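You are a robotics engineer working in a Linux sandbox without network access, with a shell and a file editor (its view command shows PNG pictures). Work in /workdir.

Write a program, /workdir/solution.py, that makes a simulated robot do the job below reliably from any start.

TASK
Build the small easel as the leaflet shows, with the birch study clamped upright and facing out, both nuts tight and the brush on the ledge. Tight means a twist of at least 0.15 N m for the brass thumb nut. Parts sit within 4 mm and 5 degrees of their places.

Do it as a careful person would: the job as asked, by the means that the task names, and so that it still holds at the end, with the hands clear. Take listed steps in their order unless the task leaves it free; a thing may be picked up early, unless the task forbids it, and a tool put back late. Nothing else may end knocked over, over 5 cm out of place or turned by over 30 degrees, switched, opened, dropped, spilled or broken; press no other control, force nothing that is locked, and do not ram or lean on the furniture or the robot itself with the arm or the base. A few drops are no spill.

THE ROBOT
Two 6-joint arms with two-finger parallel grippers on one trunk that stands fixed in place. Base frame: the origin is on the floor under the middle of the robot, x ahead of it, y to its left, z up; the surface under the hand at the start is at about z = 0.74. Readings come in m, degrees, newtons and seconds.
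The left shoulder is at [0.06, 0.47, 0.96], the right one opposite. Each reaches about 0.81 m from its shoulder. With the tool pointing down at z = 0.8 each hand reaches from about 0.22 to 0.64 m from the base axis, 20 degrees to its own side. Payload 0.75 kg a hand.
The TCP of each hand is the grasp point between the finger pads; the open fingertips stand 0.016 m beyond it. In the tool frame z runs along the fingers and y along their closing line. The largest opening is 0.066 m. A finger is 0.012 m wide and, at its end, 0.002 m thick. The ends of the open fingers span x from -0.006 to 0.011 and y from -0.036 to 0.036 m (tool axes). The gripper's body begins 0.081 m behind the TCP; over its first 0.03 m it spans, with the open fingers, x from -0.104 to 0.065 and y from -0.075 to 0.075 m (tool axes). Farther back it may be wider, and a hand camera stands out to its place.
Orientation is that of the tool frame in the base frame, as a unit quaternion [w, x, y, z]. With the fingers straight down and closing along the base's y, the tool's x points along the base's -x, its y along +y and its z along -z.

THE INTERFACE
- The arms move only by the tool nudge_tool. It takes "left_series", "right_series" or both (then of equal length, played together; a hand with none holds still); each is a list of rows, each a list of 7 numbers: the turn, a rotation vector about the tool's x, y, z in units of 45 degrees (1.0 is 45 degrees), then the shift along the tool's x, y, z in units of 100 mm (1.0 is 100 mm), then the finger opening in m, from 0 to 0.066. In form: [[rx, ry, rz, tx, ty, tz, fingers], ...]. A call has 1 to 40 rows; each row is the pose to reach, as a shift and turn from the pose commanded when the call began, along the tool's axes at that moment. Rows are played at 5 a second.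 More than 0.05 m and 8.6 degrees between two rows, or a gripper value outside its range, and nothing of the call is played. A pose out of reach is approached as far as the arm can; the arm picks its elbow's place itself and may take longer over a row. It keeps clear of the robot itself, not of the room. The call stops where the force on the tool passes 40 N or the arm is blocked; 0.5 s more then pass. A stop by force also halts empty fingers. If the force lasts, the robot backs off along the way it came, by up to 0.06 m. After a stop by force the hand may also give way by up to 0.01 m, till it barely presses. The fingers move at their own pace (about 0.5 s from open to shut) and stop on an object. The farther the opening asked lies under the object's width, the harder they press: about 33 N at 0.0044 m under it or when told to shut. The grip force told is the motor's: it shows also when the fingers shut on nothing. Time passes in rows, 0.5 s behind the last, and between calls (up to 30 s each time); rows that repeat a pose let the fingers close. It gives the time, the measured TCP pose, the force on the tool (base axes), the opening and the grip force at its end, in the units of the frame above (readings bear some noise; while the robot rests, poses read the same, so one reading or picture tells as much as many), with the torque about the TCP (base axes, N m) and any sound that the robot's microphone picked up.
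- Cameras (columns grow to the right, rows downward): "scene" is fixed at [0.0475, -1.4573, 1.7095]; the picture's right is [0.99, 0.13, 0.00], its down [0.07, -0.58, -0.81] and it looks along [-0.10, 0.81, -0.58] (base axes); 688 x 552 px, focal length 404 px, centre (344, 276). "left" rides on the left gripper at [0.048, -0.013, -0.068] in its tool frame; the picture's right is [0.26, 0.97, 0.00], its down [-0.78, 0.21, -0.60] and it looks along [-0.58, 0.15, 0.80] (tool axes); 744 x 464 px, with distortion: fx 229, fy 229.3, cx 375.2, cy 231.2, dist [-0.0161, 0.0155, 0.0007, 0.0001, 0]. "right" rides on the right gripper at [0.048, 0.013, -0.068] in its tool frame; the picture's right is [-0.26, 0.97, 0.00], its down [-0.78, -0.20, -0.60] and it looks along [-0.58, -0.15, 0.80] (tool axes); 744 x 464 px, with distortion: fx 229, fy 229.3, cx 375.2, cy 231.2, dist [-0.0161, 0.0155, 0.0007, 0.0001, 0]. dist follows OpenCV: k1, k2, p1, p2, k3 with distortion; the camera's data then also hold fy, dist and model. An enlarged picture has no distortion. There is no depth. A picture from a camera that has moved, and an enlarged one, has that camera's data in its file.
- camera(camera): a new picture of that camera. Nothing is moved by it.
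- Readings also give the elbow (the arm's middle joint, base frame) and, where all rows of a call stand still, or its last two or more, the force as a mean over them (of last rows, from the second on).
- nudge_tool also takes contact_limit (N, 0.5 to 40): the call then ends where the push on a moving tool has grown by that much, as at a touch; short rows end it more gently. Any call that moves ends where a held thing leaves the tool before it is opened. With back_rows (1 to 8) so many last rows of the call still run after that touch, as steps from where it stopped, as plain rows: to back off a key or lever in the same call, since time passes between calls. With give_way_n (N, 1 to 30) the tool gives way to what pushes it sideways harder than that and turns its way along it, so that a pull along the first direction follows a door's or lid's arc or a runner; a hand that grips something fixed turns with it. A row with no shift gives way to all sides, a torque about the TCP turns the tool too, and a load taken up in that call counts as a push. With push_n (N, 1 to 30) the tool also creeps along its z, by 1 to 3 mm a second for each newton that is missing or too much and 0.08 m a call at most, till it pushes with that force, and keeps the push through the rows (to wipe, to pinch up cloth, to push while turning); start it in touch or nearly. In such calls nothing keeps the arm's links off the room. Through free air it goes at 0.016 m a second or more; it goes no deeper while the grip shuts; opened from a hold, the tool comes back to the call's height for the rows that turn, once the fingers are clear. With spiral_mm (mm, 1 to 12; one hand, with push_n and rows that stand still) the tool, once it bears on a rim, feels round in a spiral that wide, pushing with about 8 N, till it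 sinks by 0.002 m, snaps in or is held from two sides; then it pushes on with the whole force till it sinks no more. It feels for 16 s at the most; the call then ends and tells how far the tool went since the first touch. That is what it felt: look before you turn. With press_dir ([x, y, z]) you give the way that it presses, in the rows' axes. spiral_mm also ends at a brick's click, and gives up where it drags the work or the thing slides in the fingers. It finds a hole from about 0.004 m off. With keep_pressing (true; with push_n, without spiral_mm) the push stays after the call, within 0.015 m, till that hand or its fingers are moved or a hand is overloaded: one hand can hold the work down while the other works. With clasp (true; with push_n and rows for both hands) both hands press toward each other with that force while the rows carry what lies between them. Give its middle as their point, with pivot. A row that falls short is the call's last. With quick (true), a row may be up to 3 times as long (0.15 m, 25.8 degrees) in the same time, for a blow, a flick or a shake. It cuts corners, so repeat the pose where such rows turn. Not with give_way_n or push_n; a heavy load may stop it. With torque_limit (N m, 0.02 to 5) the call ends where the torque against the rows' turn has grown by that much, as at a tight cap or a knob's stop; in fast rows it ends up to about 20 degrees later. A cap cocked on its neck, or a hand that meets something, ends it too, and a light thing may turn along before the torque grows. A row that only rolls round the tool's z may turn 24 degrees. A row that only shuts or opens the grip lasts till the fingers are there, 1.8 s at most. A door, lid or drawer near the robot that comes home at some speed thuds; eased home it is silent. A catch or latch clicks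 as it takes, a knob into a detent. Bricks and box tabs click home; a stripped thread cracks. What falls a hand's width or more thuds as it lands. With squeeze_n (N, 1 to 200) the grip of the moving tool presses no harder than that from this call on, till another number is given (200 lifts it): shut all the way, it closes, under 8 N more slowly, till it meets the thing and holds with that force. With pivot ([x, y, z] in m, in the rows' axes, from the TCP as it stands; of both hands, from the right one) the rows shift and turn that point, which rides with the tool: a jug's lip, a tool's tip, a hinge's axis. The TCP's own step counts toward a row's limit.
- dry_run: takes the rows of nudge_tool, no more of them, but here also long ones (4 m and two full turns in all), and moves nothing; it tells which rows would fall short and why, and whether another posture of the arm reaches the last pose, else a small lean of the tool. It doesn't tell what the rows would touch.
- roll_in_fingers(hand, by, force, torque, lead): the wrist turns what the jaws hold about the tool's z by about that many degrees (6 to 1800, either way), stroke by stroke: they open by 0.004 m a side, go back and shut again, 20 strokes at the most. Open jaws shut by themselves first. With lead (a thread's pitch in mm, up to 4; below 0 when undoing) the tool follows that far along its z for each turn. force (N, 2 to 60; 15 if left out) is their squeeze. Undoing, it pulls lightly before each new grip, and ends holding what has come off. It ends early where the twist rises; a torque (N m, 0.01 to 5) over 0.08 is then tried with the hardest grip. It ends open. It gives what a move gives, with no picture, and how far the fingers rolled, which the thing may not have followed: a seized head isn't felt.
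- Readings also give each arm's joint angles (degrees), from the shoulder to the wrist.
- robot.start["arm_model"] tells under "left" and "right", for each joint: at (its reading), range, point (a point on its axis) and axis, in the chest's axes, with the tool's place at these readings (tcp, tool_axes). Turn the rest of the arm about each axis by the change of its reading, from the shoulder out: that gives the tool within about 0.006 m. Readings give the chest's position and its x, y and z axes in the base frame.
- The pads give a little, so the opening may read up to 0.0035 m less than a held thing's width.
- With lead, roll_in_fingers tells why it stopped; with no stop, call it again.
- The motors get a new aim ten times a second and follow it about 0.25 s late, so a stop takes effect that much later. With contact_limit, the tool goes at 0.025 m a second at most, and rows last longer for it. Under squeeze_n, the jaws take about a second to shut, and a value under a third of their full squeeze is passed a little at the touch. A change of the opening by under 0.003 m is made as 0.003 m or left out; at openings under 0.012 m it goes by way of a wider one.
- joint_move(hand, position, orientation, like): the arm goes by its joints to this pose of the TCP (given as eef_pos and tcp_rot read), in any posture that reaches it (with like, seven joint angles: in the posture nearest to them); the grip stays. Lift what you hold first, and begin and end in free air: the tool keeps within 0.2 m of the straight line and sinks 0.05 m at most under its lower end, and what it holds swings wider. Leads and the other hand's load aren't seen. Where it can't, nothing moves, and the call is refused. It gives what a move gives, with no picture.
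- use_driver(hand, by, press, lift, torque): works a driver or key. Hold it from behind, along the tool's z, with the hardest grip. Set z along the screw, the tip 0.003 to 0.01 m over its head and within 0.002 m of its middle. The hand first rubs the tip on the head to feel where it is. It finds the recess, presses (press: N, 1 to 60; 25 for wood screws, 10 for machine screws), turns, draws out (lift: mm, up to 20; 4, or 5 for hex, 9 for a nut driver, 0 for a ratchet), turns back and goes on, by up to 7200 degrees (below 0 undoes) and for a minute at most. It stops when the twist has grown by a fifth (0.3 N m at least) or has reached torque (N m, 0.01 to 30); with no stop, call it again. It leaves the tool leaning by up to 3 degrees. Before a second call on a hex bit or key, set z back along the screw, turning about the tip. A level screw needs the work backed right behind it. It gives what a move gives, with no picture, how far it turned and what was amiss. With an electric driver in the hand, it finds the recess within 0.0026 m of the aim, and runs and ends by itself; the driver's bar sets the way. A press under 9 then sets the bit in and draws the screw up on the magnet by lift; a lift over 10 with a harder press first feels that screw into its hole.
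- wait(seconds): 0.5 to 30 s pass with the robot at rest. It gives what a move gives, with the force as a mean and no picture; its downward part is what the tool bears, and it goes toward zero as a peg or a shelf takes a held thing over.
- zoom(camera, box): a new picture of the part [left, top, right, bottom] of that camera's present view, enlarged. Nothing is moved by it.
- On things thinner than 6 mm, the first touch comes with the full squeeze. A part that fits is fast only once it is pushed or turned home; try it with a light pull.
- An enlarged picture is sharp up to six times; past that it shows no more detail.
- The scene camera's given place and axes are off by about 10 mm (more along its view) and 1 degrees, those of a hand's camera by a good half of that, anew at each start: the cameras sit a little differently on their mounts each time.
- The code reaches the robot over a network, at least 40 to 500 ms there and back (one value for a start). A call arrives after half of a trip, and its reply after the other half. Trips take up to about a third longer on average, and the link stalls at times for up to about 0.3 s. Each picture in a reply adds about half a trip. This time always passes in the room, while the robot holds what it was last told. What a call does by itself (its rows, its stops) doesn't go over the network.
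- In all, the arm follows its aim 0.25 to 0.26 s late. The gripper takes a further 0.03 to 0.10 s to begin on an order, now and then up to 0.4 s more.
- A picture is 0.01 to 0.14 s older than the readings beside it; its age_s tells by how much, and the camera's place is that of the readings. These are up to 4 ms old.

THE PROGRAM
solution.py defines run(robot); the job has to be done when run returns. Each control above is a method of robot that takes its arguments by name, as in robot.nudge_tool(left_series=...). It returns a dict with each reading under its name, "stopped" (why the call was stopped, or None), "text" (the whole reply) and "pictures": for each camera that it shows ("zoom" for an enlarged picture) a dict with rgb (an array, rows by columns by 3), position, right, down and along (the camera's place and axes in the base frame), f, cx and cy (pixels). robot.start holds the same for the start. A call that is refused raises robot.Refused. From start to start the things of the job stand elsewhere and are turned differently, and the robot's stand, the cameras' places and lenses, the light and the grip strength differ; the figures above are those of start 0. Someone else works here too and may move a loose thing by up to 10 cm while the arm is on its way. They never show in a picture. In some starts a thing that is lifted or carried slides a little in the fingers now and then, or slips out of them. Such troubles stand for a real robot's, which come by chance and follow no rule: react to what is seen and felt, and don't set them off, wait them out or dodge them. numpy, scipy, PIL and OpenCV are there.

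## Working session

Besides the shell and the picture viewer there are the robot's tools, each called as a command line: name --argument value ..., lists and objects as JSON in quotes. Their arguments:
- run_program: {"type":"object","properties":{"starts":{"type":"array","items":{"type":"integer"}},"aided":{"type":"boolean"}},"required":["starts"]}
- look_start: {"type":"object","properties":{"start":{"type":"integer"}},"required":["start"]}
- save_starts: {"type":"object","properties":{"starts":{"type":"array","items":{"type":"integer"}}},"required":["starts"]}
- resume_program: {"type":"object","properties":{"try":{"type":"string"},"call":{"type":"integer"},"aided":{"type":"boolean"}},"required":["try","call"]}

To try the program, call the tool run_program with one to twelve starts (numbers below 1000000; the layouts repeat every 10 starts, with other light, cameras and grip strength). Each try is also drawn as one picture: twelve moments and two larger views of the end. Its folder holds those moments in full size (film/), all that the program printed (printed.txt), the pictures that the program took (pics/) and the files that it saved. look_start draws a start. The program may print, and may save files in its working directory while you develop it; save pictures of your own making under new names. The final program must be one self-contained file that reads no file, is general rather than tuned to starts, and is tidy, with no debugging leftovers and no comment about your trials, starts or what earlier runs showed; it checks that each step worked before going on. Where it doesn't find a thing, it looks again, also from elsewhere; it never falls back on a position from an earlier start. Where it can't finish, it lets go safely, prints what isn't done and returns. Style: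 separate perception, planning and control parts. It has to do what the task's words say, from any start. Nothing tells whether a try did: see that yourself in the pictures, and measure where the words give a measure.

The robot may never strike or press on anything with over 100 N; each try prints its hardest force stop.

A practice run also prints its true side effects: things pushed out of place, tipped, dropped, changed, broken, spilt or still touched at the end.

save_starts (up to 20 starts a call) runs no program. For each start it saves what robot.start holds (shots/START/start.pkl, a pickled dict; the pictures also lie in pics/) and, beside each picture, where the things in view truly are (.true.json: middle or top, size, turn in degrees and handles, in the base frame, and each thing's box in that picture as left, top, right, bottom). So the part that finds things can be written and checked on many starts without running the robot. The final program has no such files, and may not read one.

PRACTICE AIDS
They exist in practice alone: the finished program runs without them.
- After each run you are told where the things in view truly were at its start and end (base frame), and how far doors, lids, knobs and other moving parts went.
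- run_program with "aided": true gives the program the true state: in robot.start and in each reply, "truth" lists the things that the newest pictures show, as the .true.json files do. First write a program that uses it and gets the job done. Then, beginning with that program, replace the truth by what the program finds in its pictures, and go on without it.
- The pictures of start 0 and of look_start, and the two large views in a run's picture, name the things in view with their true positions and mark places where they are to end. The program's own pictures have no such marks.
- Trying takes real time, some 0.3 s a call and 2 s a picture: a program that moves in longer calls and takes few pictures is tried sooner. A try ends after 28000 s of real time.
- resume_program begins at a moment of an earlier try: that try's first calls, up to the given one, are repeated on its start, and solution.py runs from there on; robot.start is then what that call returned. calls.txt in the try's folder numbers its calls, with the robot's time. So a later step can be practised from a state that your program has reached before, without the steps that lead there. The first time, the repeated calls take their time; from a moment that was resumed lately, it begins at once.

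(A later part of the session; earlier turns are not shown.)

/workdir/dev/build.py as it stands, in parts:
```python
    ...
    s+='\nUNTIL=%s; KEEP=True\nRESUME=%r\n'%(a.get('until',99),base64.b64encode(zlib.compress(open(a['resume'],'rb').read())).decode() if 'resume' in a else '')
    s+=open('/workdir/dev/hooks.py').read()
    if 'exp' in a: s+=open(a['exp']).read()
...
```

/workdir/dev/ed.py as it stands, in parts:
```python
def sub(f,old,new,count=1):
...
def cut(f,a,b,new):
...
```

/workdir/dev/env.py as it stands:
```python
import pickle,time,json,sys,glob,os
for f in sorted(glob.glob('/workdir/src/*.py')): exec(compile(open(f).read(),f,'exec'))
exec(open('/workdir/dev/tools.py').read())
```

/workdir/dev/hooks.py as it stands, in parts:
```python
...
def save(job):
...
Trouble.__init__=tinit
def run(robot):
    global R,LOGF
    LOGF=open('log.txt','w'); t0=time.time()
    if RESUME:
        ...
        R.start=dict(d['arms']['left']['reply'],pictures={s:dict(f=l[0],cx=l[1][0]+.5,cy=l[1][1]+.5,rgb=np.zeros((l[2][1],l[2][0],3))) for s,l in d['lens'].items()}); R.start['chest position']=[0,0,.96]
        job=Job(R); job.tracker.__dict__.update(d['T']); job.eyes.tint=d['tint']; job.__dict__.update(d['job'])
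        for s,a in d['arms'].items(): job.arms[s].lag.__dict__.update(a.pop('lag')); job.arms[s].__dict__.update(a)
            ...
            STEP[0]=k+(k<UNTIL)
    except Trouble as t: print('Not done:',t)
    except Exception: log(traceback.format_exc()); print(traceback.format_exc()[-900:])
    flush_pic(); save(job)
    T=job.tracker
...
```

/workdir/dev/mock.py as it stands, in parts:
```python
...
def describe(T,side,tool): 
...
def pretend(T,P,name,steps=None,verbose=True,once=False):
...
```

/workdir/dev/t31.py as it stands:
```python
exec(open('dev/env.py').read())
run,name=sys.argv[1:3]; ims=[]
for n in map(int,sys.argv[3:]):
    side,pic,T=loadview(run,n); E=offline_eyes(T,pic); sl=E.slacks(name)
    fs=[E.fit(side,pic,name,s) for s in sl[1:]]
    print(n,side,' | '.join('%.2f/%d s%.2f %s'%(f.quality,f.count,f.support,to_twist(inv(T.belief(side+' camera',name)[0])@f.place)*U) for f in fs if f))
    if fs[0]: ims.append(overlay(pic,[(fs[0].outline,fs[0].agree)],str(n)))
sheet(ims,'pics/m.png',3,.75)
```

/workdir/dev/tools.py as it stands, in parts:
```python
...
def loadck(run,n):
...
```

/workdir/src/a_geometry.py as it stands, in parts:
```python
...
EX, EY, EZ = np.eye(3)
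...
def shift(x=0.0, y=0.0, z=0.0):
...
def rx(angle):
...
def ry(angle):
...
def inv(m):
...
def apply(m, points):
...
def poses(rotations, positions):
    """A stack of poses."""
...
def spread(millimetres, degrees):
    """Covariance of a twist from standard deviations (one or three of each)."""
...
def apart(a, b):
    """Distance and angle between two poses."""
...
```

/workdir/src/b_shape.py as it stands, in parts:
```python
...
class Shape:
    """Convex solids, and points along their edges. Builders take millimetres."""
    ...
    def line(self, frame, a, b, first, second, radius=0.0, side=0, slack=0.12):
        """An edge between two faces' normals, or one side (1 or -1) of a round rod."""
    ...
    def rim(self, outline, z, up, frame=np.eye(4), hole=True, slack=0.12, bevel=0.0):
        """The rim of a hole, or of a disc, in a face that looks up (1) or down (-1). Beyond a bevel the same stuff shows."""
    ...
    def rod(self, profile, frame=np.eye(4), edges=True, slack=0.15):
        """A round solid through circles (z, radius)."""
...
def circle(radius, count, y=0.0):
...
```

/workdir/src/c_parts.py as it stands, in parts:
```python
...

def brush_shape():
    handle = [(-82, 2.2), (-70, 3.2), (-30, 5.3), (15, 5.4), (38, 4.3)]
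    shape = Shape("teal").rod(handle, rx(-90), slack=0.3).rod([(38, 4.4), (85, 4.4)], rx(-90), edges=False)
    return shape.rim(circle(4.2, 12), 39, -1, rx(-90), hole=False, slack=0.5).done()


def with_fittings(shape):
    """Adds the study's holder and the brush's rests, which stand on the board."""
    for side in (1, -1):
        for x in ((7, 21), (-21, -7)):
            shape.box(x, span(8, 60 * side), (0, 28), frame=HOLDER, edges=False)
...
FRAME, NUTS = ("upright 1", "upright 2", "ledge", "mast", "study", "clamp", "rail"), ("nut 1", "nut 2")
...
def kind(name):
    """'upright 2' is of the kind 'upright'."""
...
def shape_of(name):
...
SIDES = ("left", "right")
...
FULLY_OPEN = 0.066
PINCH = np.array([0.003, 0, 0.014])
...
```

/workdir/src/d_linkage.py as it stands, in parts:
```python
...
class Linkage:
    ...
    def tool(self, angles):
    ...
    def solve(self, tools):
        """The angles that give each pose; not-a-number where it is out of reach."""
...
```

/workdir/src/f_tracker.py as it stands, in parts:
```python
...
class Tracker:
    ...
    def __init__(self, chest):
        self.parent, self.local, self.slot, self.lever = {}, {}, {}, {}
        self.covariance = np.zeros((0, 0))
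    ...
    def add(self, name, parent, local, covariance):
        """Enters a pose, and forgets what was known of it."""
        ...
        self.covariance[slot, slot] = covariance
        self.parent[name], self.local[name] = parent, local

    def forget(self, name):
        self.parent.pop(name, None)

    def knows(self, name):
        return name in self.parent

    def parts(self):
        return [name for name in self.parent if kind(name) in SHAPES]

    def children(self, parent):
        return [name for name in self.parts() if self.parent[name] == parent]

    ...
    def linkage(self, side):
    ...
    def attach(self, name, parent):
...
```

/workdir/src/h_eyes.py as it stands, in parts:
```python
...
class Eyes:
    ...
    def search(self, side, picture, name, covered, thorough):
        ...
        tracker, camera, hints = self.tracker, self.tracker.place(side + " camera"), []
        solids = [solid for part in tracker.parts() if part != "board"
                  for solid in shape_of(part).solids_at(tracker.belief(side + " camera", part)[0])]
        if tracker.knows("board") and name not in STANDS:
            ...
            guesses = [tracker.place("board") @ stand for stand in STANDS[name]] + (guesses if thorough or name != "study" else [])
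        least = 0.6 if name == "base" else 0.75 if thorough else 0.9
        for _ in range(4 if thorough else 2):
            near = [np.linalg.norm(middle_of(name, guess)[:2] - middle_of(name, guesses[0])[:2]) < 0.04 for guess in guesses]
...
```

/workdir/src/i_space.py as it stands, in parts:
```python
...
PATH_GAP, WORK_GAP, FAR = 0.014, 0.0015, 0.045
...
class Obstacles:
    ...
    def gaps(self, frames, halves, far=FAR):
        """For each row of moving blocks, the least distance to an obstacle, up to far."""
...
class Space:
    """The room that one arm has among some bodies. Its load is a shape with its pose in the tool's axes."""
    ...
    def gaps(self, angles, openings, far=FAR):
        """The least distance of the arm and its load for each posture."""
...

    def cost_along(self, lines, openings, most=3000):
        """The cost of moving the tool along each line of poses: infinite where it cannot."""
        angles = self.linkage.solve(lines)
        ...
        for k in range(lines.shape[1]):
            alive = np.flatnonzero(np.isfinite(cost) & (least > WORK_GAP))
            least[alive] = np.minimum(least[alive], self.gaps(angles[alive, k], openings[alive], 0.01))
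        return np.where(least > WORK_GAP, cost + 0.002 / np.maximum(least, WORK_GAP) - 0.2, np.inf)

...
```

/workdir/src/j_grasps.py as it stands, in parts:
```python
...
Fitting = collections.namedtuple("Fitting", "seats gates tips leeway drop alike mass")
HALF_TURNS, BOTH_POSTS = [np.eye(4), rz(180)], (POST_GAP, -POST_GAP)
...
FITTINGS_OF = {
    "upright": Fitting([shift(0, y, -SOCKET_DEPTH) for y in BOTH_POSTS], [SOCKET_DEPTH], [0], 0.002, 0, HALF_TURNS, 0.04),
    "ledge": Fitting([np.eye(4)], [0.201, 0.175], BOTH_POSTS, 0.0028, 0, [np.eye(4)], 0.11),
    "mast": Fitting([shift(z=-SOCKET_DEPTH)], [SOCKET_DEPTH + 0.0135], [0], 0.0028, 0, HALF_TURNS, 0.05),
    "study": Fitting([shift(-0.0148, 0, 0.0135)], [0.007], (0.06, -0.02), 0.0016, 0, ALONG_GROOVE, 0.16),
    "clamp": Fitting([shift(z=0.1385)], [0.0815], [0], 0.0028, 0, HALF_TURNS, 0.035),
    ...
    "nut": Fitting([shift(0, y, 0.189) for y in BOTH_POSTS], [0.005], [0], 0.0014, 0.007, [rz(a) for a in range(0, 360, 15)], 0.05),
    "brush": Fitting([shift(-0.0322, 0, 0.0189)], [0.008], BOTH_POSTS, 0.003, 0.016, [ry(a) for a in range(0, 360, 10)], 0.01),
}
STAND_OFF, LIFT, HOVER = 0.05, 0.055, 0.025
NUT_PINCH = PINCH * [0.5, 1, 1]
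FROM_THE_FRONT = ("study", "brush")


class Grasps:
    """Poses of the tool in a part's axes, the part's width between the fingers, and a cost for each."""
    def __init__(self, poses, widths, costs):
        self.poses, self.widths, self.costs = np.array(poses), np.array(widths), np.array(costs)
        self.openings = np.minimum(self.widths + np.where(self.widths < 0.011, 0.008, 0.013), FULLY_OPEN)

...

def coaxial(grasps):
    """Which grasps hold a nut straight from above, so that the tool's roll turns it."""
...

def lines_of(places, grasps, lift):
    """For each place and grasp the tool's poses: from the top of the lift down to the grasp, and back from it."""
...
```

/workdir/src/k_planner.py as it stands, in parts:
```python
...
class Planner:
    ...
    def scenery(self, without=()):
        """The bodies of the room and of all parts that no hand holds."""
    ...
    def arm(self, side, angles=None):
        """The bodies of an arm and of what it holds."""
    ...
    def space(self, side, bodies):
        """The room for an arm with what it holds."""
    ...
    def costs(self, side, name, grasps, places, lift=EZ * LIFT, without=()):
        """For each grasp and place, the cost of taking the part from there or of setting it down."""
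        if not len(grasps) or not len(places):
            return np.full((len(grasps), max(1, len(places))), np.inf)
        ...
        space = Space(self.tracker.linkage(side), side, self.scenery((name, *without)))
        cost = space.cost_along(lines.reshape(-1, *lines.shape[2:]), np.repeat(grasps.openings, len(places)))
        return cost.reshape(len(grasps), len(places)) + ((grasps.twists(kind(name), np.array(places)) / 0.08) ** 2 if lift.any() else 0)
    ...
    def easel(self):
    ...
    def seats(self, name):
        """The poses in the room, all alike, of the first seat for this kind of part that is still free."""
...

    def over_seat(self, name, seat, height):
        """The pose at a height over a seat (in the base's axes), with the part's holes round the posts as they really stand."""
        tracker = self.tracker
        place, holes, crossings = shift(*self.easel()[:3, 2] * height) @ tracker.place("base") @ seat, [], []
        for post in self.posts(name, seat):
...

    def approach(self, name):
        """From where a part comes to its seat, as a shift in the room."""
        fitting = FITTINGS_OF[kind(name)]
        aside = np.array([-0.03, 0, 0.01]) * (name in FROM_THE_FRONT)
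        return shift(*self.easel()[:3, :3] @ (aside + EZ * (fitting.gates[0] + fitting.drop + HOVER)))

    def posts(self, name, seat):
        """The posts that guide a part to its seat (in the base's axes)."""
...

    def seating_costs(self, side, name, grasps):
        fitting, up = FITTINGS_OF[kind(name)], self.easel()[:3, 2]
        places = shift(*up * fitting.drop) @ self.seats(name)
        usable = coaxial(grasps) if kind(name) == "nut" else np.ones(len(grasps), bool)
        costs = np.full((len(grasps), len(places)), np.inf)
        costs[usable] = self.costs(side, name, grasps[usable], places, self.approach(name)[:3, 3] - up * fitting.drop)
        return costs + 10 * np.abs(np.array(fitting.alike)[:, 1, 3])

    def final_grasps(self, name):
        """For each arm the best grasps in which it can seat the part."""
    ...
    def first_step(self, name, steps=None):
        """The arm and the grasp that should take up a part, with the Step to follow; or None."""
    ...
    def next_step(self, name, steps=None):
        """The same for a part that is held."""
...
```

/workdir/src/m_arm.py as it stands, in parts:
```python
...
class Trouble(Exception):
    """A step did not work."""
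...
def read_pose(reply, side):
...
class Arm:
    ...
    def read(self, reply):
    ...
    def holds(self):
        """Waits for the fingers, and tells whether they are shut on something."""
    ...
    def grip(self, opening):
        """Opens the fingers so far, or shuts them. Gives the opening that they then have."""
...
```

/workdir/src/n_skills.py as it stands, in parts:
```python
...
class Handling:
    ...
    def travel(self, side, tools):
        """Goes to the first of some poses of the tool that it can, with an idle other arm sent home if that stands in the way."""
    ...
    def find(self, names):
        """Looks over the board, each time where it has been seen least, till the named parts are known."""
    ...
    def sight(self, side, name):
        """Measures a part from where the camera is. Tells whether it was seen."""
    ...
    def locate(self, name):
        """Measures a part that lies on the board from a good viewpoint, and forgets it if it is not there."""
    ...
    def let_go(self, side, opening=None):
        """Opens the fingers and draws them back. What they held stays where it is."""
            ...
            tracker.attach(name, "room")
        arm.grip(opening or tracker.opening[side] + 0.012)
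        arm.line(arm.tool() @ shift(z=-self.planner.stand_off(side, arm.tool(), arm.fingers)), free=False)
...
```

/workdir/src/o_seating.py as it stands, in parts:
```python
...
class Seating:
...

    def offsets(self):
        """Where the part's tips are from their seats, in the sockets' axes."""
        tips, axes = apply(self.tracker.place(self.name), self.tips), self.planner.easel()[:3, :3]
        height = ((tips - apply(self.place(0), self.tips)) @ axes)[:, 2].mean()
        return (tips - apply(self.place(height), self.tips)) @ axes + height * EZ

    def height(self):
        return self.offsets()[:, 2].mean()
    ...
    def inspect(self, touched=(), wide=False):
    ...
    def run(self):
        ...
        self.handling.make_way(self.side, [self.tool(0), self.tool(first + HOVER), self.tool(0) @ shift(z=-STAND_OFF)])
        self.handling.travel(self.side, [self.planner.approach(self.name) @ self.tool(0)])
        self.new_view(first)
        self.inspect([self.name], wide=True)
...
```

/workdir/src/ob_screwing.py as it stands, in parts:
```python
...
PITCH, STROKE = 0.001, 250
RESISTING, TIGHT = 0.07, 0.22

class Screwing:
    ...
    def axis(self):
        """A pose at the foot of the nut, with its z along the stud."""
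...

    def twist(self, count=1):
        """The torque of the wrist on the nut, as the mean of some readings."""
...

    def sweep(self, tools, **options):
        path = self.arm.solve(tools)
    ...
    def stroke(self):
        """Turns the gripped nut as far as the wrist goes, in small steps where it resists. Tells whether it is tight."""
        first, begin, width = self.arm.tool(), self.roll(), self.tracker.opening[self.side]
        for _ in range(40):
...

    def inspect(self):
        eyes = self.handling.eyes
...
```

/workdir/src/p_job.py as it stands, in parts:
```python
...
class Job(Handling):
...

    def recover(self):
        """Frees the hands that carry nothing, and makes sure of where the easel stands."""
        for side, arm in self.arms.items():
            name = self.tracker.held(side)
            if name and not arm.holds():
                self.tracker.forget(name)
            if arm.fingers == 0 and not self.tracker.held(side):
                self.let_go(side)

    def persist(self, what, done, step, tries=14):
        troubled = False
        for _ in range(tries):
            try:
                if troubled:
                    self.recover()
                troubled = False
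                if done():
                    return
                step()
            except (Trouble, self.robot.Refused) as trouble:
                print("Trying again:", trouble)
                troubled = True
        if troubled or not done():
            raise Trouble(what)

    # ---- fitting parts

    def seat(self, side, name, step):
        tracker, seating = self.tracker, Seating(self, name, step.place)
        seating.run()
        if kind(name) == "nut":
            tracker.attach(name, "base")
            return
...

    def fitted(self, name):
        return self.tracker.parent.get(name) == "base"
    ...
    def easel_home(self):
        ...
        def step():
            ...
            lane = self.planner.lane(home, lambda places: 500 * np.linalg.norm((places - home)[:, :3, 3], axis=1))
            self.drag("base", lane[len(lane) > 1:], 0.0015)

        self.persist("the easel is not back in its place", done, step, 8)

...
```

View /workdir/pics/m.png

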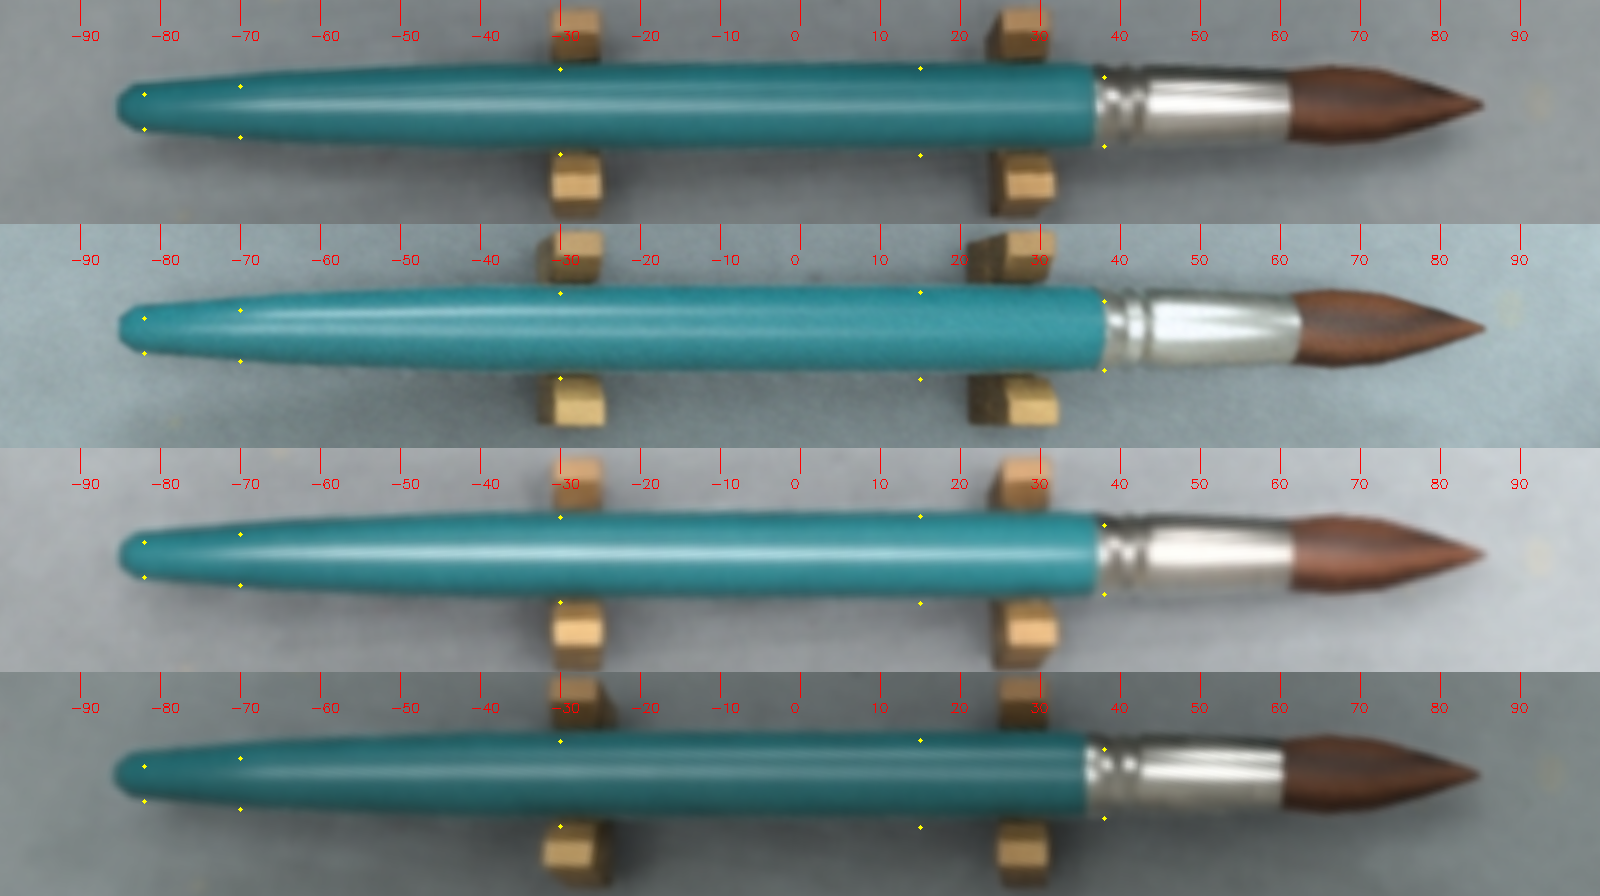

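```bash
cd /workdir && sed -n 9,120p src/b_shape.py; sed -n 1,56p src/e_edges.py; cat >> dev/t37.py <<'E'
for im in ims:
    f=im.astype(float); t=(f[...,1]+f[...,2])/2-f[...,0]; t-=np.median(t[190:200]); t[:45]=0
    t=np.clip(t/np.percentile(t[:,400:1000],90)*1.6,0,1)
    print([ '%.1f'%((t[:,int((y+100)*8)]>.6).sum()/16) for y in (-84,-82,-76,-70,-60,-50,-40,-20,-10,0,15,35)], (np.flatnonzero(t[95:115].mean(axis=0)>.6)[[0,-1]]/8-100))
E
python dev/t37.py
```

```text
    def __init__(self, material, pitch=1.5):
        self.material, self.pitch = material, pitch / 1000
        self.solids, self.rows, self.frames, self.halves = [], [], [], []

    def line(self, frame, a, b, first, second, radius=0.0, side=0, slack=0.12):
        """An edge between two faces' normals, or one side (1 or -1) of a round rod."""
        a, b = apply(frame, np.array([a, b]) / 1000)
        first, second = np.array([first, second]) @ frame[:3, :3].T
        count = max(1, int(np.linalg.norm(b - a) / self.pitch - 0.5))
        inset = 0 if side else radius / 1000 * (first + second) / (1 + first @ second)
        points = a - inset + (b - a) * ((np.arange(count) + 1.0) / (count + 1))[:, None]
        facts = np.r_[unit(b - a), first, second, radius / 1000, side, (slack + 0.12 * radius * (not side)) / 1000]
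        self.rows.append(np.c_[points, np.tile(facts, (count, 1)), np.arange(count)])

    def solid(self, frame, corners, normals, inset):
        """Adds a solid that hides what lies behind it, and the block round it that can collide."""
        low, high = corners.min(axis=0) / 1000, corners.max(axis=0) / 1000
        self.frames.append(frame @ shift(*(low + high) / 2))
        self.halves.append((high - low) / 2)
        corners, normals = apply(frame, corners / 1000), np.vstack([normals, -EZ, EZ]) @ frame[:3, :3].T
        planes = np.c_[normals, (corners @ normals.T).max(axis=0) - inset / 1000]
        self.solids.append((planes, self.frames[-1][:3, 3], np.linalg.norm(self.halves[-1])))

    def loft(self, sections, frame=np.eye(4), radius=0.3, edges=True, slack=0.12, ends=(True, True)):
        """A convex solid through rectangles (z, x0, x1, y0, y1)."""
        rings = np.array([[(x0, y0, z), (x1, y0, z), (x1, y1, z), (x0, y1, z)] for z, x0, x1, y0, y1 in sections], float)
        faces = unit(np.cross(np.roll(rings, -1, axis=1)[:-1] - rings[:-1], rings[1:] - rings[:-1]))
        self.solid(frame, rings.reshape(-1, 3), faces.reshape(-1, 3), 0.25 + 0.45 * radius)
        if edges:
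            layers = np.vstack([[[-EZ] * 4], faces, [[EZ] * 4]])
            for level, ring in enumerate(rings):
                for k in range(4):
                    if (level == 0 and ends[0]) or (level == len(rings) - 1 and ends[1]):
                        self.line(frame, ring[k], ring[(k + 1) % 4], layers[level, k], layers[level + 1, k], radius, 0, slack)
                    if level:
                        self.line(frame, rings[level - 1, k], ring[k], layers[level, k], layers[level, k - 1], radius, 0, slack)
        return self

    def box(self, x, y, z, **options):
        return self.loft([(z[0], *x, *y), (z[1], *x, *y)], **options)

    def rim(self, outline, z, up, frame=np.eye(4), hole=True, slack=0.12, bevel=0.0):
        """The rim of a hole, or of a disc, in a face that looks up (1) or down (-1). Beyond a bevel the same stuff shows."""
        start = len(self.rows)
        for a, b in zip(outline, np.roll(outline, -1, axis=0)):
            wall = unit([b[1] - a[1], a[0] - b[0], 0]) * (-1 if hole else 1)
            self.line(frame, [*a, z], [*b, z], EZ * up, unit(wall + EZ * up * bevel), slack=slack)
        if len(outline) > 4:
            arcs = np.array_split(np.vstack(self.rows[start:]), 4)
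            self.rows[start:] = [np.c_[arc[:, :-1], np.arange(len(arc))] for arc in arcs]
        return self

    def rod(self, profile, frame=np.eye(4), edges=True, slack=0.15):
        """A round solid through circles (z, radius)."""
        around = np.c_[circle(1, 12), np.zeros(12)]
        for (z0, r0), (z1, r1) in zip(profile, profile[1:]):
            self.solid(frame, np.vstack([around * min(r0, r1) + EZ * z for z in (z0, z1)]), around, 0.3 + 0.05 * min(r0, r1))
            for side in (1, -1) if edges else ():
                self.line(frame, (0, 0, z0), (0, 0, z1), EX, EY, r0, side, slack)
                row = self.rows[-1]
                row[:, 12] = np.linspace(r0, r1, len(row) + 2)[1:-1] / 1000
        return self

    def done(self):
        """Drops the edge points at which two solids join, and packs the rest."""
        rows = np.vstack(self.rows) if self.rows else np.zeros((0, 16))
        edge = np.repeat(np.arange(len(self.rows)), [len(row) for row in self.rows]).astype(int)
        keep = np.ones(len(rows), bool)
        for out, back in ((rows[:, 6:9], rows[:, 9:12]), (rows[:, 9:12], rows[:, 6:9])):
            probe = rows[:, :3] + out * (rows[:, 12:13] + 0.0015) - back * 0.001
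            for planes, _, _ in self.solids:
                inside = (probe @ planes[:, :3].T < planes[:, 3]).all(axis=1)
                own = ((rows[:, :3] - (out + back) * 0.001) @ planes[:, :3].T < planes[:, 3]).all(axis=1)
                keep &= ~inside | own | (rows[:, 13] != 0)
        self.frames, self.halves = np.array(self.frames), np.array(self.halves)
        signs = np.array(list(itertools.product((-1, 1), repeat=3)))
        self.corners = np.array([apply(frame, signs * half) for frame, half in zip(self.frames, self.halves)])
        low, high = self.corners.min(axis=(0, 1)), self.corners.max(axis=(0, 1))
        self.centre, self.size = (low + high) / 2, high - low
        rows, self.edge = rows[keep], edge[keep]
        self.point, self.direction, self.first, self.second = np.split(rows[:, :12], 4, axis=1)
        self.radius, self.side, self.slack, self.rank = rows[:, 12], rows[:, 13], rows[:, 14], rows[:, 15].astype(int)
        return self

    def spread(self, millimetres, degrees, axes=np.eye(4)):
        """Covariance of a twist that is given about the shape's centre, in the axes of a rotation."""
        carry = adjoint(pose(axes, self.centre))
        return carry @ spread(millimetres, degrees) @ carry.T

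    def solids_at(self, place, grow=0.0):
        result = []
        for planes, centre, radius in self.solids:
            normals = planes[:, :3] @ place[:3, :3].T
            result.append((np.c_[normals, planes[:, 3] + normals @ place[:3, 3] + grow], apply(place, centre), radius + 2 * grow))
        return result

    def contour(self, eye):
        """Seen from eye: the edge points, their outward sides, which are silhouettes, which show."""
        sight = unit(eye - self.point)
        first, second = (np.einsum("ij,ij->i", sight, normal) for normal in (self.first, self.second))
        round_rod = self.side != 0
        against_air = (np.minimum(first, second) < 0.03) | round_rod
        across, middle = unit(np.cross(sight, self.direction)), unit(self.first + self.second)
        sign = np.where(round_rod, self.side, np.sign(np.einsum("ij,ij->i", across, middle)))
        outward = np.where(against_air[:, None], across * sign[:, None], middle)
        seen = (np.maximum(first, second) > 0.08) | round_rod
        seen &= np.abs(np.einsum("ij,ij->i", sight, self.direction)) < 0.97
        if self.material in ("finger", "board"):
            seen &= against_air
        return self.point + outward * self.radius[:, None], outward, against_air, seen


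# ============================================================================
# PERCEPTION 1: fitting a shape's edges to a picture
# ============================================================================


def ramp(value, low, high):
    return np.clip((value - low) / (high - low), 0.0, 1.0)


class Picture:
    """An undistorted picture with its pinhole model."""

    def __init__(self, data, tint=(0.0, 0.0)):
        self.f, self.centre = float(data["f"]), np.array([data["cx"], data["cy"]], float) - 0.5
        self.rgb = cv2.GaussianBlur(np.ascontiguousarray(data["rgb"], np.float32), (0, 0), 0.7)
        self.size = np.array(self.rgb.shape[1::-1])
        self.tint = np.array(tint, float)
        self.black = 0.25 * float(np.percentile(self.rgb[::4, ::4].max(axis=2), 90))

    def project(self, points):
        return points[..., :2] / np.maximum(points[..., 2:], 1e-4) * self.f + self.centre

    def contains(self, pixels, margin=0):
        return np.all((pixels >= margin) & (pixels <= self.size - 1 - margin), axis=-1)

    def sample(self, pixels):
        """Colours at a two-dimensional array of pixels."""
        return cv2.remap(self.rgb, pixels.astype(np.float32), None, cv2.INTER_LINEAR, borderMode=cv2.BORDER_REPLICATE)

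    def hues(self, colours):
        """Warmth and greenness, both zero for the work board's grey."""
        red, green, blue = np.moveaxis(np.log(colours + 6.0), -1, 0)
        return red - blue - self.tint[0], green - (red + blue) / 2 - self.tint[1]

    def looks_like(self, material, colours):
        """How well colours suit a material, from 0 to 1."""
        warmth, greenness = self.hues(colours)
        lit = ramp(colours.max(axis=-1), 0.6 * self.black, 1.3 * self.black)
        if material == "wood":
            return ramp(warmth, 0.18, 0.36)
        if material == "dark wood":
            return ramp(warmth, 0.1, 0.24)
        if material == "brass":
            return np.maximum(ramp(warmth, 0.2, 0.4), ramp(colours[..., 0], 215, 235))
        if material == "teal":
            return ramp(-warmth, 0.2, 0.45) * ramp(greenness, 0.03, 0.15)
        if material == "board":
            return ramp(-np.abs(warmth), -0.25, -0.13) * ramp(-np.abs(greenness), -0.12, -0.07) * lit
        if material == "finger":
            return ramp(-colours.max(axis=-1), -2.4 * self.black, -1.4 * self.black) * ramp(-np.abs(warmth), -0.6, -0.4)
        if material == "robot":
            return (1 - lit) * ramp(-warmth, -0.45, -0.3)
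        return np.ones_like(warmth)


def hidden(points, solids):
027_start21 27 [ 0.08 -0.03  0.43]
027_start22 29 [ 0.01 -0.08  0.3 ]
027_start25 27 [ 0.1  -0.03  0.39]
027_start29 21 [0.08 0.04 0.37]
['2.4', '2.5', '3.6', '3.6', '4.6', '4.9', '5.3', '5.3', '5.4', '5.4', '5.1', '5.2'] [-85.5   36.88]
['2.2', '2.6', '3.4', '3.6', '4.5', '4.9', '5.3', '5.2', '5.3', '5.3', '5.0', '5.2'] [-85.12  38.12]
['2.2', '2.4', '3.4', '3.4', '4.4', '4.9', '5.2', '5.2', '5.3', '5.2', '5.0', '5.2'] [-85.    37.12]
['2.7', '2.8', '3.6', '3.8', '4.6', '5.0', '5.4', '5.3', '5.3', '5.4', '5.1', '5.1'] [-85.88  35.62]
```

```bash
cd /workdir && cat dev/ed.py && python - <<'E'
exec(open('dev/ed.py').read())
cut('c_','def brush_shape():','def with_fittings','''def brush_shape():
    """Only the painted handle has edges. Rods across its butt stand for the ball there."""
    along, handle = rx(-90), [(-82, 2.9), (-76, 3.5), (-60, 4.55), (-40, 5.3), (20, 5.3), (37, 5.1)]
    shape = Shape("teal").rod(handle, along, slack=0.25).rod([(37, 4.6), (85, 4.6)], along, edges=False)
    for roll, side in itertools.product(range(0, 180, 45), (1, -1)):
        shape.line(ry(roll), (-1, -82.2, 0), (1, -82.2, 0), EX, EY, 2.9, side, 0.4)
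    return shape.rod([(-85, 1), (-82, 1)], along, edges=False).rim(circle(5.1, 16), 37, 1, along, hole=False, slack=0.4).done()


''')
E
sed -n '/def brush_shape/,/def with_fit/p' src/c_parts.py; python dev/t31.py 028 brush 955 958 962; cp pics/m.png pics/m2.png;  python dev/t31.py 027_start27 brush 35
```

```text
def sub(f,old,new,count=1):
    import glob
    p=glob.glob('/workdir/src/'+f+'*.py')[0] if '/' not in f else f; s=open(p).read()
    assert old in s,(f,old[:60]); open(p,'w').write(s.replace(old,new) if count==0 else s.replace(old,new,count))
def cut(f,a,b,new):
    import glob
    p=glob.glob('/workdir/src/'+f+'*.py')[0] if '/' not in f else f; s=open(p).read()
    i=s.index(a); j=s.index(b,i+1) if b else len(s); open(p,'w').write(s[:i]+new+s[j:])
def brush_shape():
    """Only the painted handle has edges. Rods across its butt stand for the ball there."""
    along, handle = rx(-90), [(-82, 2.9), (-76, 3.5), (-60, 4.55), (-40, 5.3), (20, 5.3), (37, 5.1)]
    shape = Shape("teal").rod(handle, along, slack=0.25).rod([(37, 4.6), (85, 4.6)], along, edges=False)
    for roll, side in itertools.product(range(0, 180, 45), (1, -1)):
        shape.line(ry(roll), (-1, -82.2, 0), (1, -82.2, 0), EX, EY, 2.9, side, 0.4)
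    return shape.rod([(-85, 1), (-82, 1)], along, edges=False).rim(circle(5.1, 16), 37, 1, along, hole=False, slack=0.4).done()


def with_fittings(shape):
955 right 0.91/111 s0.78 [ 1.4   0.01  0.04  0.6  -0.14  0.06] | 0.96/117 s0.83 [ 1.38 -0.08  0.74  5.85  0.07  0.58]
958 right 0.90/110 s0.78 [-0.04 -2.16 -1.46  7.1  -0.41  0.82] | 0.92/112 s0.78 [-0.   -1.45 -1.23  9.91  0.05  1.3 ]
962 right 0.84/83 s0.51 [ 0.22 -0.09  0.12  3.17  0.06  0.07] | 0.86/83 s0.55 [-0.08 -0.3   1.37  5.97 -0.03  0.67]
35 right 0.71/41 s0.41 [-2.83 -0.18 -0.53 -0.04  0.14 -0.22] | 0.71/40 s0.40 [-3.31  0.24 -1.65  0.73  0.05 -0.46]
```

View /workdir/pics/m2.png

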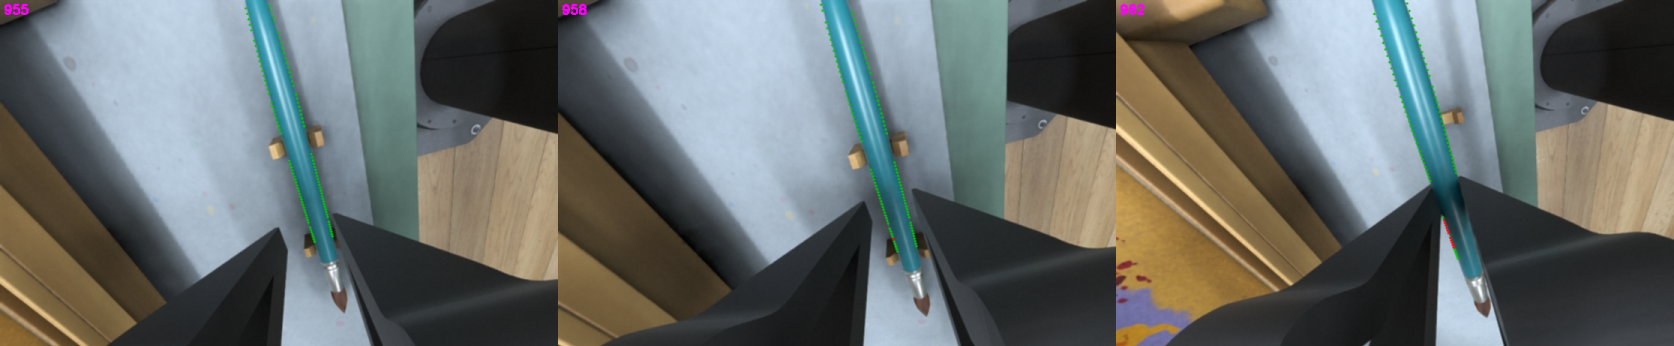

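```bash
cd /workdir && python - <<'E'
exec(open('dev/ed.py').read())
sub('c_','rod([(37, 4.6), (85, 4.6)]','rod([(37, 4.2), (85, 4.2)]')
# screwing
cut('ob_','    def twist(self, count=1):','    def sweep(','''    def twist(self):
        """The torque of the wrist on the nut."""
        return -read_pose(self.arm.reply, self.side)[:3, 2] @ self.arm.reply[self.side + "_wrist_torque"]

''')
cut('ob_','        first, begin, width = self.arm.tool()','    def inspect(self):','''        first, way, width = self.arm.tool(), STROKE / 2 - self.roll(), self.tracker.opening[self.side]
        turned = twist = 0
        while turned < way - 3 and self.tracker.opening[self.side] > width - 0.0018:
            step, limit = (3, {}) if self.small_steps else ((way - turned) / np.ceil((way - turned) / 90), {"torque_limit": 0.12})
            roll, angles = self.roll(), turned + np.linspace(0, step, 2 + int(step / 5))
            free = self.sweep(self.turned(first, angles, PITCH), force=-2 * self.axis()[:3, 2], **limit)
            turned += step if free else max(0, self.roll() - roll)
            before, twist = twist, self.twist() - np.median(self.idle)
            if twist > TIGHT + 0.06 or before + twist > 2 * TIGHT:
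                return True
            self.small_steps = 4 if not free or twist > RESISTING else max(0, self.small_steps - 1)
            self.idle += [self.twist()] * (not self.small_steps)
        self.tracker.local[self.name] = self.tracker.local[self.name] @ shift(z=-PITCH * turned / 360)
        return False

''')
sub('ob_','RESISTING, TIGHT = 0.07, 0.22','RESISTING, TIGHT = 0.07, 0.21')
# nut tilt
cut('j_','def coaxial(grasps):','def lines_of','''def off_axis(grasps):
    """A cost for how far grasps are from holding a nut straight from above, so that the tool's roll turns it."""
    tilts = np.degrees(np.arccos(np.clip(-grasps.poses[:, 2, 2], -1, 1)))
    return np.where((tilts < 8) & (np.linalg.norm(grasps.poses[:, :2, 3], axis=1) < 0.005), (tilts / 5) ** 2, np.inf)


''')
cut('k_','    def seating_costs(','    def final_grasps','''    def seating_costs(self, side, name, grasps):
        fitting = FITTINGS_OF[kind(name)]
        drop = self.way_up(name) * fitting.drop
        extra = off_axis(grasps) if kind(name) == "nut" else np.zeros(len(grasps))
        costs, usable = extra[:, None] + 10 * np.abs(np.array(fitting.alike)[:, 1, 3]), np.isfinite(extra)
        costs[usable] += self.costs(side, name, grasps[usable], shift(*drop) @ self.seats(name), self.approach(name)[:3, 3] - drop)
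        return costs

''')
sub('k_','''    def over_seat(self, name, seat, height):''','''    def way_up(self, name):
        """The way from a seat, for each unit of height. The brush comes in at a slant, as it rolls off the lower finger."""
        return self.easel()[:3, :3] @ (EZ - 0.4 * EX * (name == "brush"))

    def over_seat(self, name, seat, height):''')
sub('k_','shift(*self.easel()[:3, 2] * height) @ tracker.place("base") @ seat, [], []','shift(*self.way_up(name) * height) @ tracker.place("base") @ seat, [], []')
cut('k_','        aside = np.array([-0.03','    def posts(','''        aside = self.easel()[:3, :3] @ (-0.03, 0, 0.01) * (name == "study")
        return shift(*aside + self.way_up(name) * (fitting.gates[0] + fitting.drop + HOVER))

''')
sub('j_','FROM_THE_FRONT = ("study", "brush")\n','')
sub('j_','Fitting([shift(-0.0322, 0, 0.0189)], [0.008], BOTH_POSTS, 0.003, 0.016,','Fitting([shift(-0.0305, 0, 0.0189)], [0.008], BOTH_POSTS, 0.003, 0.016,')
# soft work gap for a grasp already made
sub('i_','def cost_along(self, lines, openings, most=3000):\n        """The cost of moving the tool along each line of poses: infinite where it cannot."""','def cost_along(self, lines, openings, gap, most=3000):\n        """The cost of moving the tool along each line of poses: infinite where it cannot, or not with such a gap."""')
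sub('i_','(least > WORK_GAP))','(least > gap))')
sub('i_','return np.where(least > WORK_GAP, cost + 0.002 / np.maximum(least, WORK_GAP) - 0.2, np.inf)','return np.where(least > gap, cost + 0.002 / np.maximum(least, WORK_GAP) + 800 * np.maximum(WORK_GAP - least, 0) - 0.2, np.inf)')
sub('k_','''        """For each grasp and place, the cost of taking the part from there or of setting it down."""''','''        """For each grasp and place, the cost of taking the part from there or of setting it down.
        In the grasp that it is held in, the fingers may just touch something."""''')
sub('k_','''        cost = space.cost_along(lines.reshape(-1, *lines.shape[2:]), np.repeat(grasps.openings, len(places)))''','''        gap = -0.001 if len(grasps) == 1 and self.tracker.parent[name] == side else WORK_GAP
        cost = space.cost_along(lines.reshape(-1, *lines.shape[2:]), np.repeat(grasps.openings, len(places)), gap)''')
sub('p_','lane[len(lane) > 1:], 0.0015)','lane[len(lane) > 1:], 0.0025)')
E
grep -n "coaxial\|cost_along\|FROM_THE" src/*.py dev/mock.py; python dev/t31.py 028 brush 955 958 962; cat > dev/t36.py <<'E'
exec(open('dev/env.py').read()); exec(open('dev/mock.py').read()); np.set_printoptions(precision=2)
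T=loadck('028',974); P=Planner(T); s='right'; name='brush'
G=inv(T.local[name]); print(apply(G,PINCH)*1e3)
g=Grasps([G],[T.opening[s]],[0.]); c=P.seating_costs(s,name,g)[0]
for k in np.flatnonzero(np.isfinite(c)):
    place=P.seats(name)[k]; sp=Space(T.linkage(s),s,P.scenery((name,)))
    q=T.linkage(s).solve(np.array([shift(*P.way_up(name)*h)@place@G for h in (.016,.013,.010)]))
    print(describe(T,s,place@G),'%.1f'%c[k],sp.gaps(q,g.openings[0])*1e3,sp.gaps(q,.015)*1e3)
T=loadck('028',952); pretend(T,Planner(T),'brush')
E
python dev/t36.py
```

```text
src/i_space.py:94:    def cost_along(self, lines, openings, gap, most=3000):
src/k_planner.py:57:        cost = space.cost_along(lines.reshape(-1, *lines.shape[2:]), np.repeat(grasps.openings, len(places)), gap)
955 right 0.97/117 s0.87 [ 1.37  7.22  0.44  0.1  -0.03 -0.01] | 0.96/117 s0.78 [1.29 5.92 1.46 1.47 0.14 0.12]
958 right 0.86/118 s0.14 [-0.06  0.26 -1.53  6.51 -0.39  0.92] | 0.94/120 s0.83 [-0.35  7.76  1.4   3.68  0.32  0.44]
962 right 0.81/86 s0.21 [0.08 0.82 0.91 3.95 0.04 0.22] | 0.85/98 s0.70 [-0.45  3.77  3.31  6.77 -0.11  0.87]
[-0.11 -0.83 -3.88]
az -2 pitch 31 q [ 65  49  78 -76  55  25] 2.7 [-0.4  -2.81 -2.8 ] [ 0.95 -1.46 -2.89]
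az -2 pitch 41 q [ 63  47  75 -61  52  11] 2.3 [ 0.01 -2.99 -4.18] [ 1.18 -1.69 -3.5 ]
az -2 pitch 51 q [ 61  47  70 -46  52  -4] 1.7 [ 0.84 -1.32 -4.11] [ 1.88 -0.97 -3.79]
az -3 pitch 61 q [ 58  48  63 -31  57 -18] 1.1 [ 1.58 -1.43 -2.44] [ 2.44 -0.56 -2.17]
  brush: right picks at [ 0.   0.  -1.5] az 121 pitch 90 q [ 58  47  71   0  62 -32]
      seat cost 0.5 az -1 pitch 61 q [ 58  47  65 -30  56 -17] [ 0.45 -0.01  0.82] 0.5s
```

```bash
cd /workdir && python - <<'E'
exec(open('dev/ed.py').read())
# tracker: lost parts
sub('f_','self.parent, self.local, self.slot, self.lever = {}, {}, {}, {}','self.parent, self.local, self.slot, self.lever, self.lost = {}, {}, {}, {}, {}')
sub('f_','''        self.parent[name], self.local[name] = parent, local

''','''        self.parent[name], self.local[name] = parent, local
        self.lost.pop(name, None)

''')
cut('f_','    def forget(self, name):','    def parts(self):','''    def forget(self, name):
        """A part is not where it was. The easel counts as in the way there till it has been found."""
        if self.knows(name):
            self.lost[name] = self.place(name)
            if name != "base":
                del self.parent[name]

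    def knows(self, name):
        return name in self.parent and name not in self.lost

''')
sub('h_','''for part in tracker.parts() if part != "board"
''','''for part in tracker.parts() if part not in ("board", name) and tracker.parent[part] != name
''')
sub('h_','''        least = 0.6 if name == "base" else 0.75 if thorough else 0.9
        for _ in range(4 if thorough else 2):''','''        if name in tracker.lost:
            guesses = guesses[:8] + [tracker.lost[name]] + guesses[8:]
        least = 0.6 if name == "base" else 0.75 if thorough else 0.9
        for _ in range(4 if thorough else 3 if name in tracker.lost else 2):''')
# openings
sub('j_','''class Grasps:''','''def opening_for(width):
    return np.minimum(width + np.where(width < 0.011, 0.008, 0.013), FULLY_OPEN)


class Grasps:''')
sub('j_','self.openings = np.minimum(self.widths + np.where(self.widths < 0.011, 0.008, 0.013), FULLY_OPEN)','self.openings = opening_for(self.widths)')
sub('n_','arm.grip(opening or tracker.opening[side] + 0.012)','arm.grip(opening or opening_for(tracker.opening[side]))')
# planner: offsets and misfit
sub('k_','''    def approach(self, name):''','''    def offsets(self, name, seat):
        """Where a part's tips are from their way down to a seat, and how high above it, in the sockets' axes."""
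        tips, axes = np.outer(FITTINGS_OF[kind(name)].tips, EY), self.easel()[:3, :3]
        now = apply(self.tracker.place(name), tips)
        height = ((now - apply(self.over_seat(name, seat, 0), tips)) @ axes)[:, 2].mean()
        return (now - apply(self.over_seat(name, seat, height), tips)) @ axes + height * EZ

    def progress(self, name):
        """Tells whether a part is "seated", has "entered" its way down and stuck, or is "loose"."""
        place, fitting = self.tracker.place(name), FITTINGS_OF[kind(name)]
        seat = min(self.seats(name), key=lambda seat: np.dot(apart(seat, place), (1000, 1)))
        offsets, turned = self.offsets(name, inv(self.tracker.place("base")) @ seat), apart(seat, place)[1]
        aside, height = np.abs(offsets[:, :2]).max(), offsets[:, 2].max()
        if aside < 0.004 and height < 0.0035 + fitting.drop * (kind(name) == "nut") and turned < 7:
            return "seated"
        return "entered" if aside < 0.008 and height < fitting.gates[0] + 0.003 and turned < 15 else "loose"

    def approach(self, name):''')
cut('o_','    def offsets(self):','    def height(self):','''    def offsets(self):
        return self.planner.offsets(self.name, self.seat)

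''')
sub('o_','''        self.handling.travel(self.side, [self.planner.approach(self.name) @ self.tool(0)])
''','''        if self.planner.progress(self.name) == "loose":
            self.handling.travel(self.side, [self.planner.approach(self.name) @ self.tool(0)])
''')
cut('p_','    def recover(self):','    def persist(','''    def recover(self):
        """Frees the hands that carry nothing, and makes sure of where the easel stands."""
        for side, arm in self.arms.items():
            name = self.tracker.held(side)
            if name and not arm.holds():
                self.tracker.forget(name)
            if arm.fingers == 0 and not self.tracker.held(side):
                self.let_go(side)
        if self.tracker.knows("base") and not any(self.sight(side, "base") for side in SIDES):
            with contextlib.suppress(Trouble):
                self.locate("base")
        self.find(["base"])

''')
cut('p_','        self.let_go(side)\n        tracker.add(name, "base", seating.seat','    def fitted(','''        self.let_go(side)
        tracker.add(name, "base", inv(tracker.place("base")) @ seating.place(0), shape_of(name).spread(1.5, 1.2))
        if not [watcher for watcher in SIDES if self.sight(watcher, name)] or self.planner.progress(name) != "seated":
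            self.locate(name)
        if self.planner.progress(name) != "seated":
            tracker.attach(name, "room")
            raise Trouble(f"the {name} does not sit in its place")

    def advance(self, name, steps=None):
        """Takes one step with a part towards its seat."""
        self.find(["base", name])
        held, progress = self.tracker.parent[name] in SIDES, self.planner.progress(name)
        if progress == "seated" and not held:
            return self.tracker.attach(name, "base")
        plan = self.planner.next_step(name, steps) if held else self.planner.first_step(name, steps)
        if not plan:
            raise Trouble(f"there is no way to handle the {name}")
        side, grasp, step = plan
        with self.attempt(step.action if held else "pick up"):
            if held:
                {"seat": self.seat, "hand over": self.hand_over, "lay": self.lay}[step.action](side, name, step)
            else:
                (self.take if progress == "entered" else self.pick_up)(side, name, grasp)

''')
cut('p_','\n\ndef run(robot):',None,'''
    def give_up(self):
        """Leaves things as safe and tidy as it can, and tells what is missing."""
        for step in (self.recover, self.put_down, self.easel_home, self.withdraw):
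            with contextlib.suppress(Trouble, self.robot.Refused):
                step()
        missing = [name for name in (*FRAME, "brush") if not self.fitted(name)] + [name for name in NUTS if name not in self.tight]
        print("Not in place or not tight:", ", ".join(missing) or "nothing")


def run(robot):
    job = Job(robot)
    try:
        for step in job.steps():
            step()
    except (Trouble, robot.Refused) as trouble:
        print("Not done:", trouble)
        job.give_up()
''')
sub('p_','''        self.persist("the easel is not back in its place", done, step, 8)''','''        if self.tracker.knows("home"):
            self.persist("the easel is not back in its place", done, step, 8)''')
sub('dev/hooks.py',"    except Trouble as t: print('Not done:',t)","    except Trouble as t:\n        print('Not done:',t); save(job)\n        if GIVE: job.give_up()")
sub('dev/hooks.py',"job=Job(R); job.tracker.__dict__.update(d['T'])","job=Job(R); job.tracker.__dict__.update(d['T'])")
sub('dev/build.py',"s+=open('/workdir/dev/hooks.py').read()","s+='GIVE=%r\\n'%('give' in a)+open('/workdir/dev/hooks.py').read()")
E
python dev/build.py resume=runs/028_start4/ck0952.pkl; grep -n "def candidates" -A48 src/g_finder.py
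```

```text
2868 lines
63:def candidates(picture, camera, name, explained, ways, zone):
64-    """Poses in the room at which the part may lie, in one of its first few ways. The best come first."""
65-    part, evidence, found = kind(name), evidence_of(picture, name, explained), []
66-    count = 1 if part == "nut" else 4 * int(max(9, 90 * SHAPES[part].size.max()))
67-    for number, way in enumerate(WAYS_TO_LIE[part][:ways]):
68-        raised = 0.006 * (part == "brush")
69-        height = 2 * (middle_of(part, laid(part, way))[2] - BOARD_TOP)
70-        low, high = (from_above(picture, camera, evidence, zone, BOARD_TOP + raised + share * height) for share in (0.2, 0.6))
71-        plane, peaks = np.minimum(low, high), []
72-        for yaw in np.arange(count) * 360 / count:
73-            score = cv2.filter2D(plane, -1, footprint(part, number, yaw), borderType=cv2.BORDER_CONSTANT)
74-            for _ in range(3):
75-                _, best, _, cell = cv2.minMaxLoc(score)
76-                peaks.append((best, yaw, zone.corner + CELL * np.array(cell)))
77-                cv2.circle(score, cell, 10, 0, -1)
78-        kept = []
79-        for best, yaw, spot in sorted(peaks, key=lambda peak: -peak[0]):
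80-            if best > 0.42 and all(np.linalg.norm(spot - other) > 0.04 or abs(wrap(yaw - turned)) > 50 for _, turned, other in kept):
81-                kept.append((best, yaw, spot))
82-        found += [(best, shift(z=raised) @ laid(part, rz(yaw) @ way, *spot)) for best, yaw, spot in kept]
83-    return [place for _, place in sorted(found, key=lambda entry: -entry[0])]
84-
85-
86-def zone_over(board, margin):
87-    """The search cells on a board's pose and up to margin round it."""
88-    half = np.abs(board[:2, :2]) @ (BOARD_HALF + margin)
89-    cells = np.stack(np.meshgrid(*(np.arange(-size, size, CELL) for size in half)), axis=-1)
90-    return Zone(board[:2, 3] - half, np.all(np.abs(cells @ board[:2, :2]) < BOARD_HALF + margin, axis=-1))
91-
92-
93-def leaning_nuts(place):
94-    """A nut that rolled off the board's edge may lean any way."""
95-    middle = middle_of("nut", place)
96-    turns = [rz(yaw) @ ry(tilt) for tilt in (30, 55, 80, 105, 130) for yaw in range(0, 360, 30)] + [rx(180)]
97-    return [pose(rotation, middle - 0.003 * EZ) @ shift(*-SHAPES["nut"].centre) for rotation in turns]
98-
99-
100-def flat_near(name, place):
101-    """The nearest pose in which the part lies flat on the board."""
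102-    up = place[2, :3]
103-    axis = place[:3, np.abs(up).argmax()] * np.sign(up[np.abs(up).argmax()])
104-    level = turn(unit(np.cross(axis, EZ)) * angle_between(axis, EZ)) @ place
105-    return laid(name, level, *middle_of(name, place)[:2])
106-
107-
```

resume_program --try "028_start4" --call 952

```text
start 4: the program ran to its end; ended at 1769 s after 40 calls; force stops 0; side effects: none; picture: runs/029_start4/film.png
truly, at the start (base frame, m): easel upright middle [0.475, 0.151, 0.759], turned -92.0 degrees; easel upright middle [0.485, 0.209, 0.759], turned -88.0 degrees; easel mast middle [0.465, 0.257, 0.759], turned -89.0 degrees; easel ledge middle [0.337, -0.31, 0.761], turned -93.0 degrees; birch study middle [0.625, -0.275, 0.813], turned -90.0 degrees; easel clamp block middle [0.572, -0.311, 0.763], turned 15.0 degrees; easel head rail middle [0.443, 0.327, 0.758], turned 178.0 degrees; sable brush middle [0.345, -0.02, 0.765], turned -106.0 degrees; brass thumb nut middle [0.634, 0.204, 0.759], turned -67.0 degrees; brass thumb nut middle [0.661, 0.132, 0.759], turned 148.0 degrees; easel base middle [0.507, -0.02, 0.774], turned -90.0 degrees; easel work board middle [0.49, -0.02, 0.759], turned -90.0 degrees; folded painting t-shirt middle [0.47, 0.515, 0.771], turned -89.0 degrees; folded painting t-shirt middle [0.48, 0.519, 0.75], turned -91.0 degrees
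truly, at the end (base frame, m): easel upright middle [0.5, -0.091, 0.878], turned -91.0 degrees; easel upright middle [0.502, 0.049, 0.878], turned -91.0 degrees; easel mast middle [0.503, -0.021, 0.887], turned -91.0 degrees; easel ledge middle [0.472, -0.021, 0.807], turned -91.0 degrees; birch study middle [0.485, -0.018, 0.871], turned -91.0 degrees; easel clamp block middle [0.514, -0.021, 0.934], turned -91.0 degrees; easel head rail middle [0.523, -0.021, 0.972], turned -91.0 degrees; sable brush middle [0.456, -0.016, 0.819], turned -2.0 degrees; brass thumb nut middle [0.525, 0.049, 0.987], turned -79.0 degrees; folded painting t-shirt middle [0.47, 0.515, 0.771], turned -89.0 degrees; folded painting t-shirt middle [0.48, 0.519, 0.75], turned -91.0 degrees
calls 992 clock 1769.3 real 71 cpu 6
```

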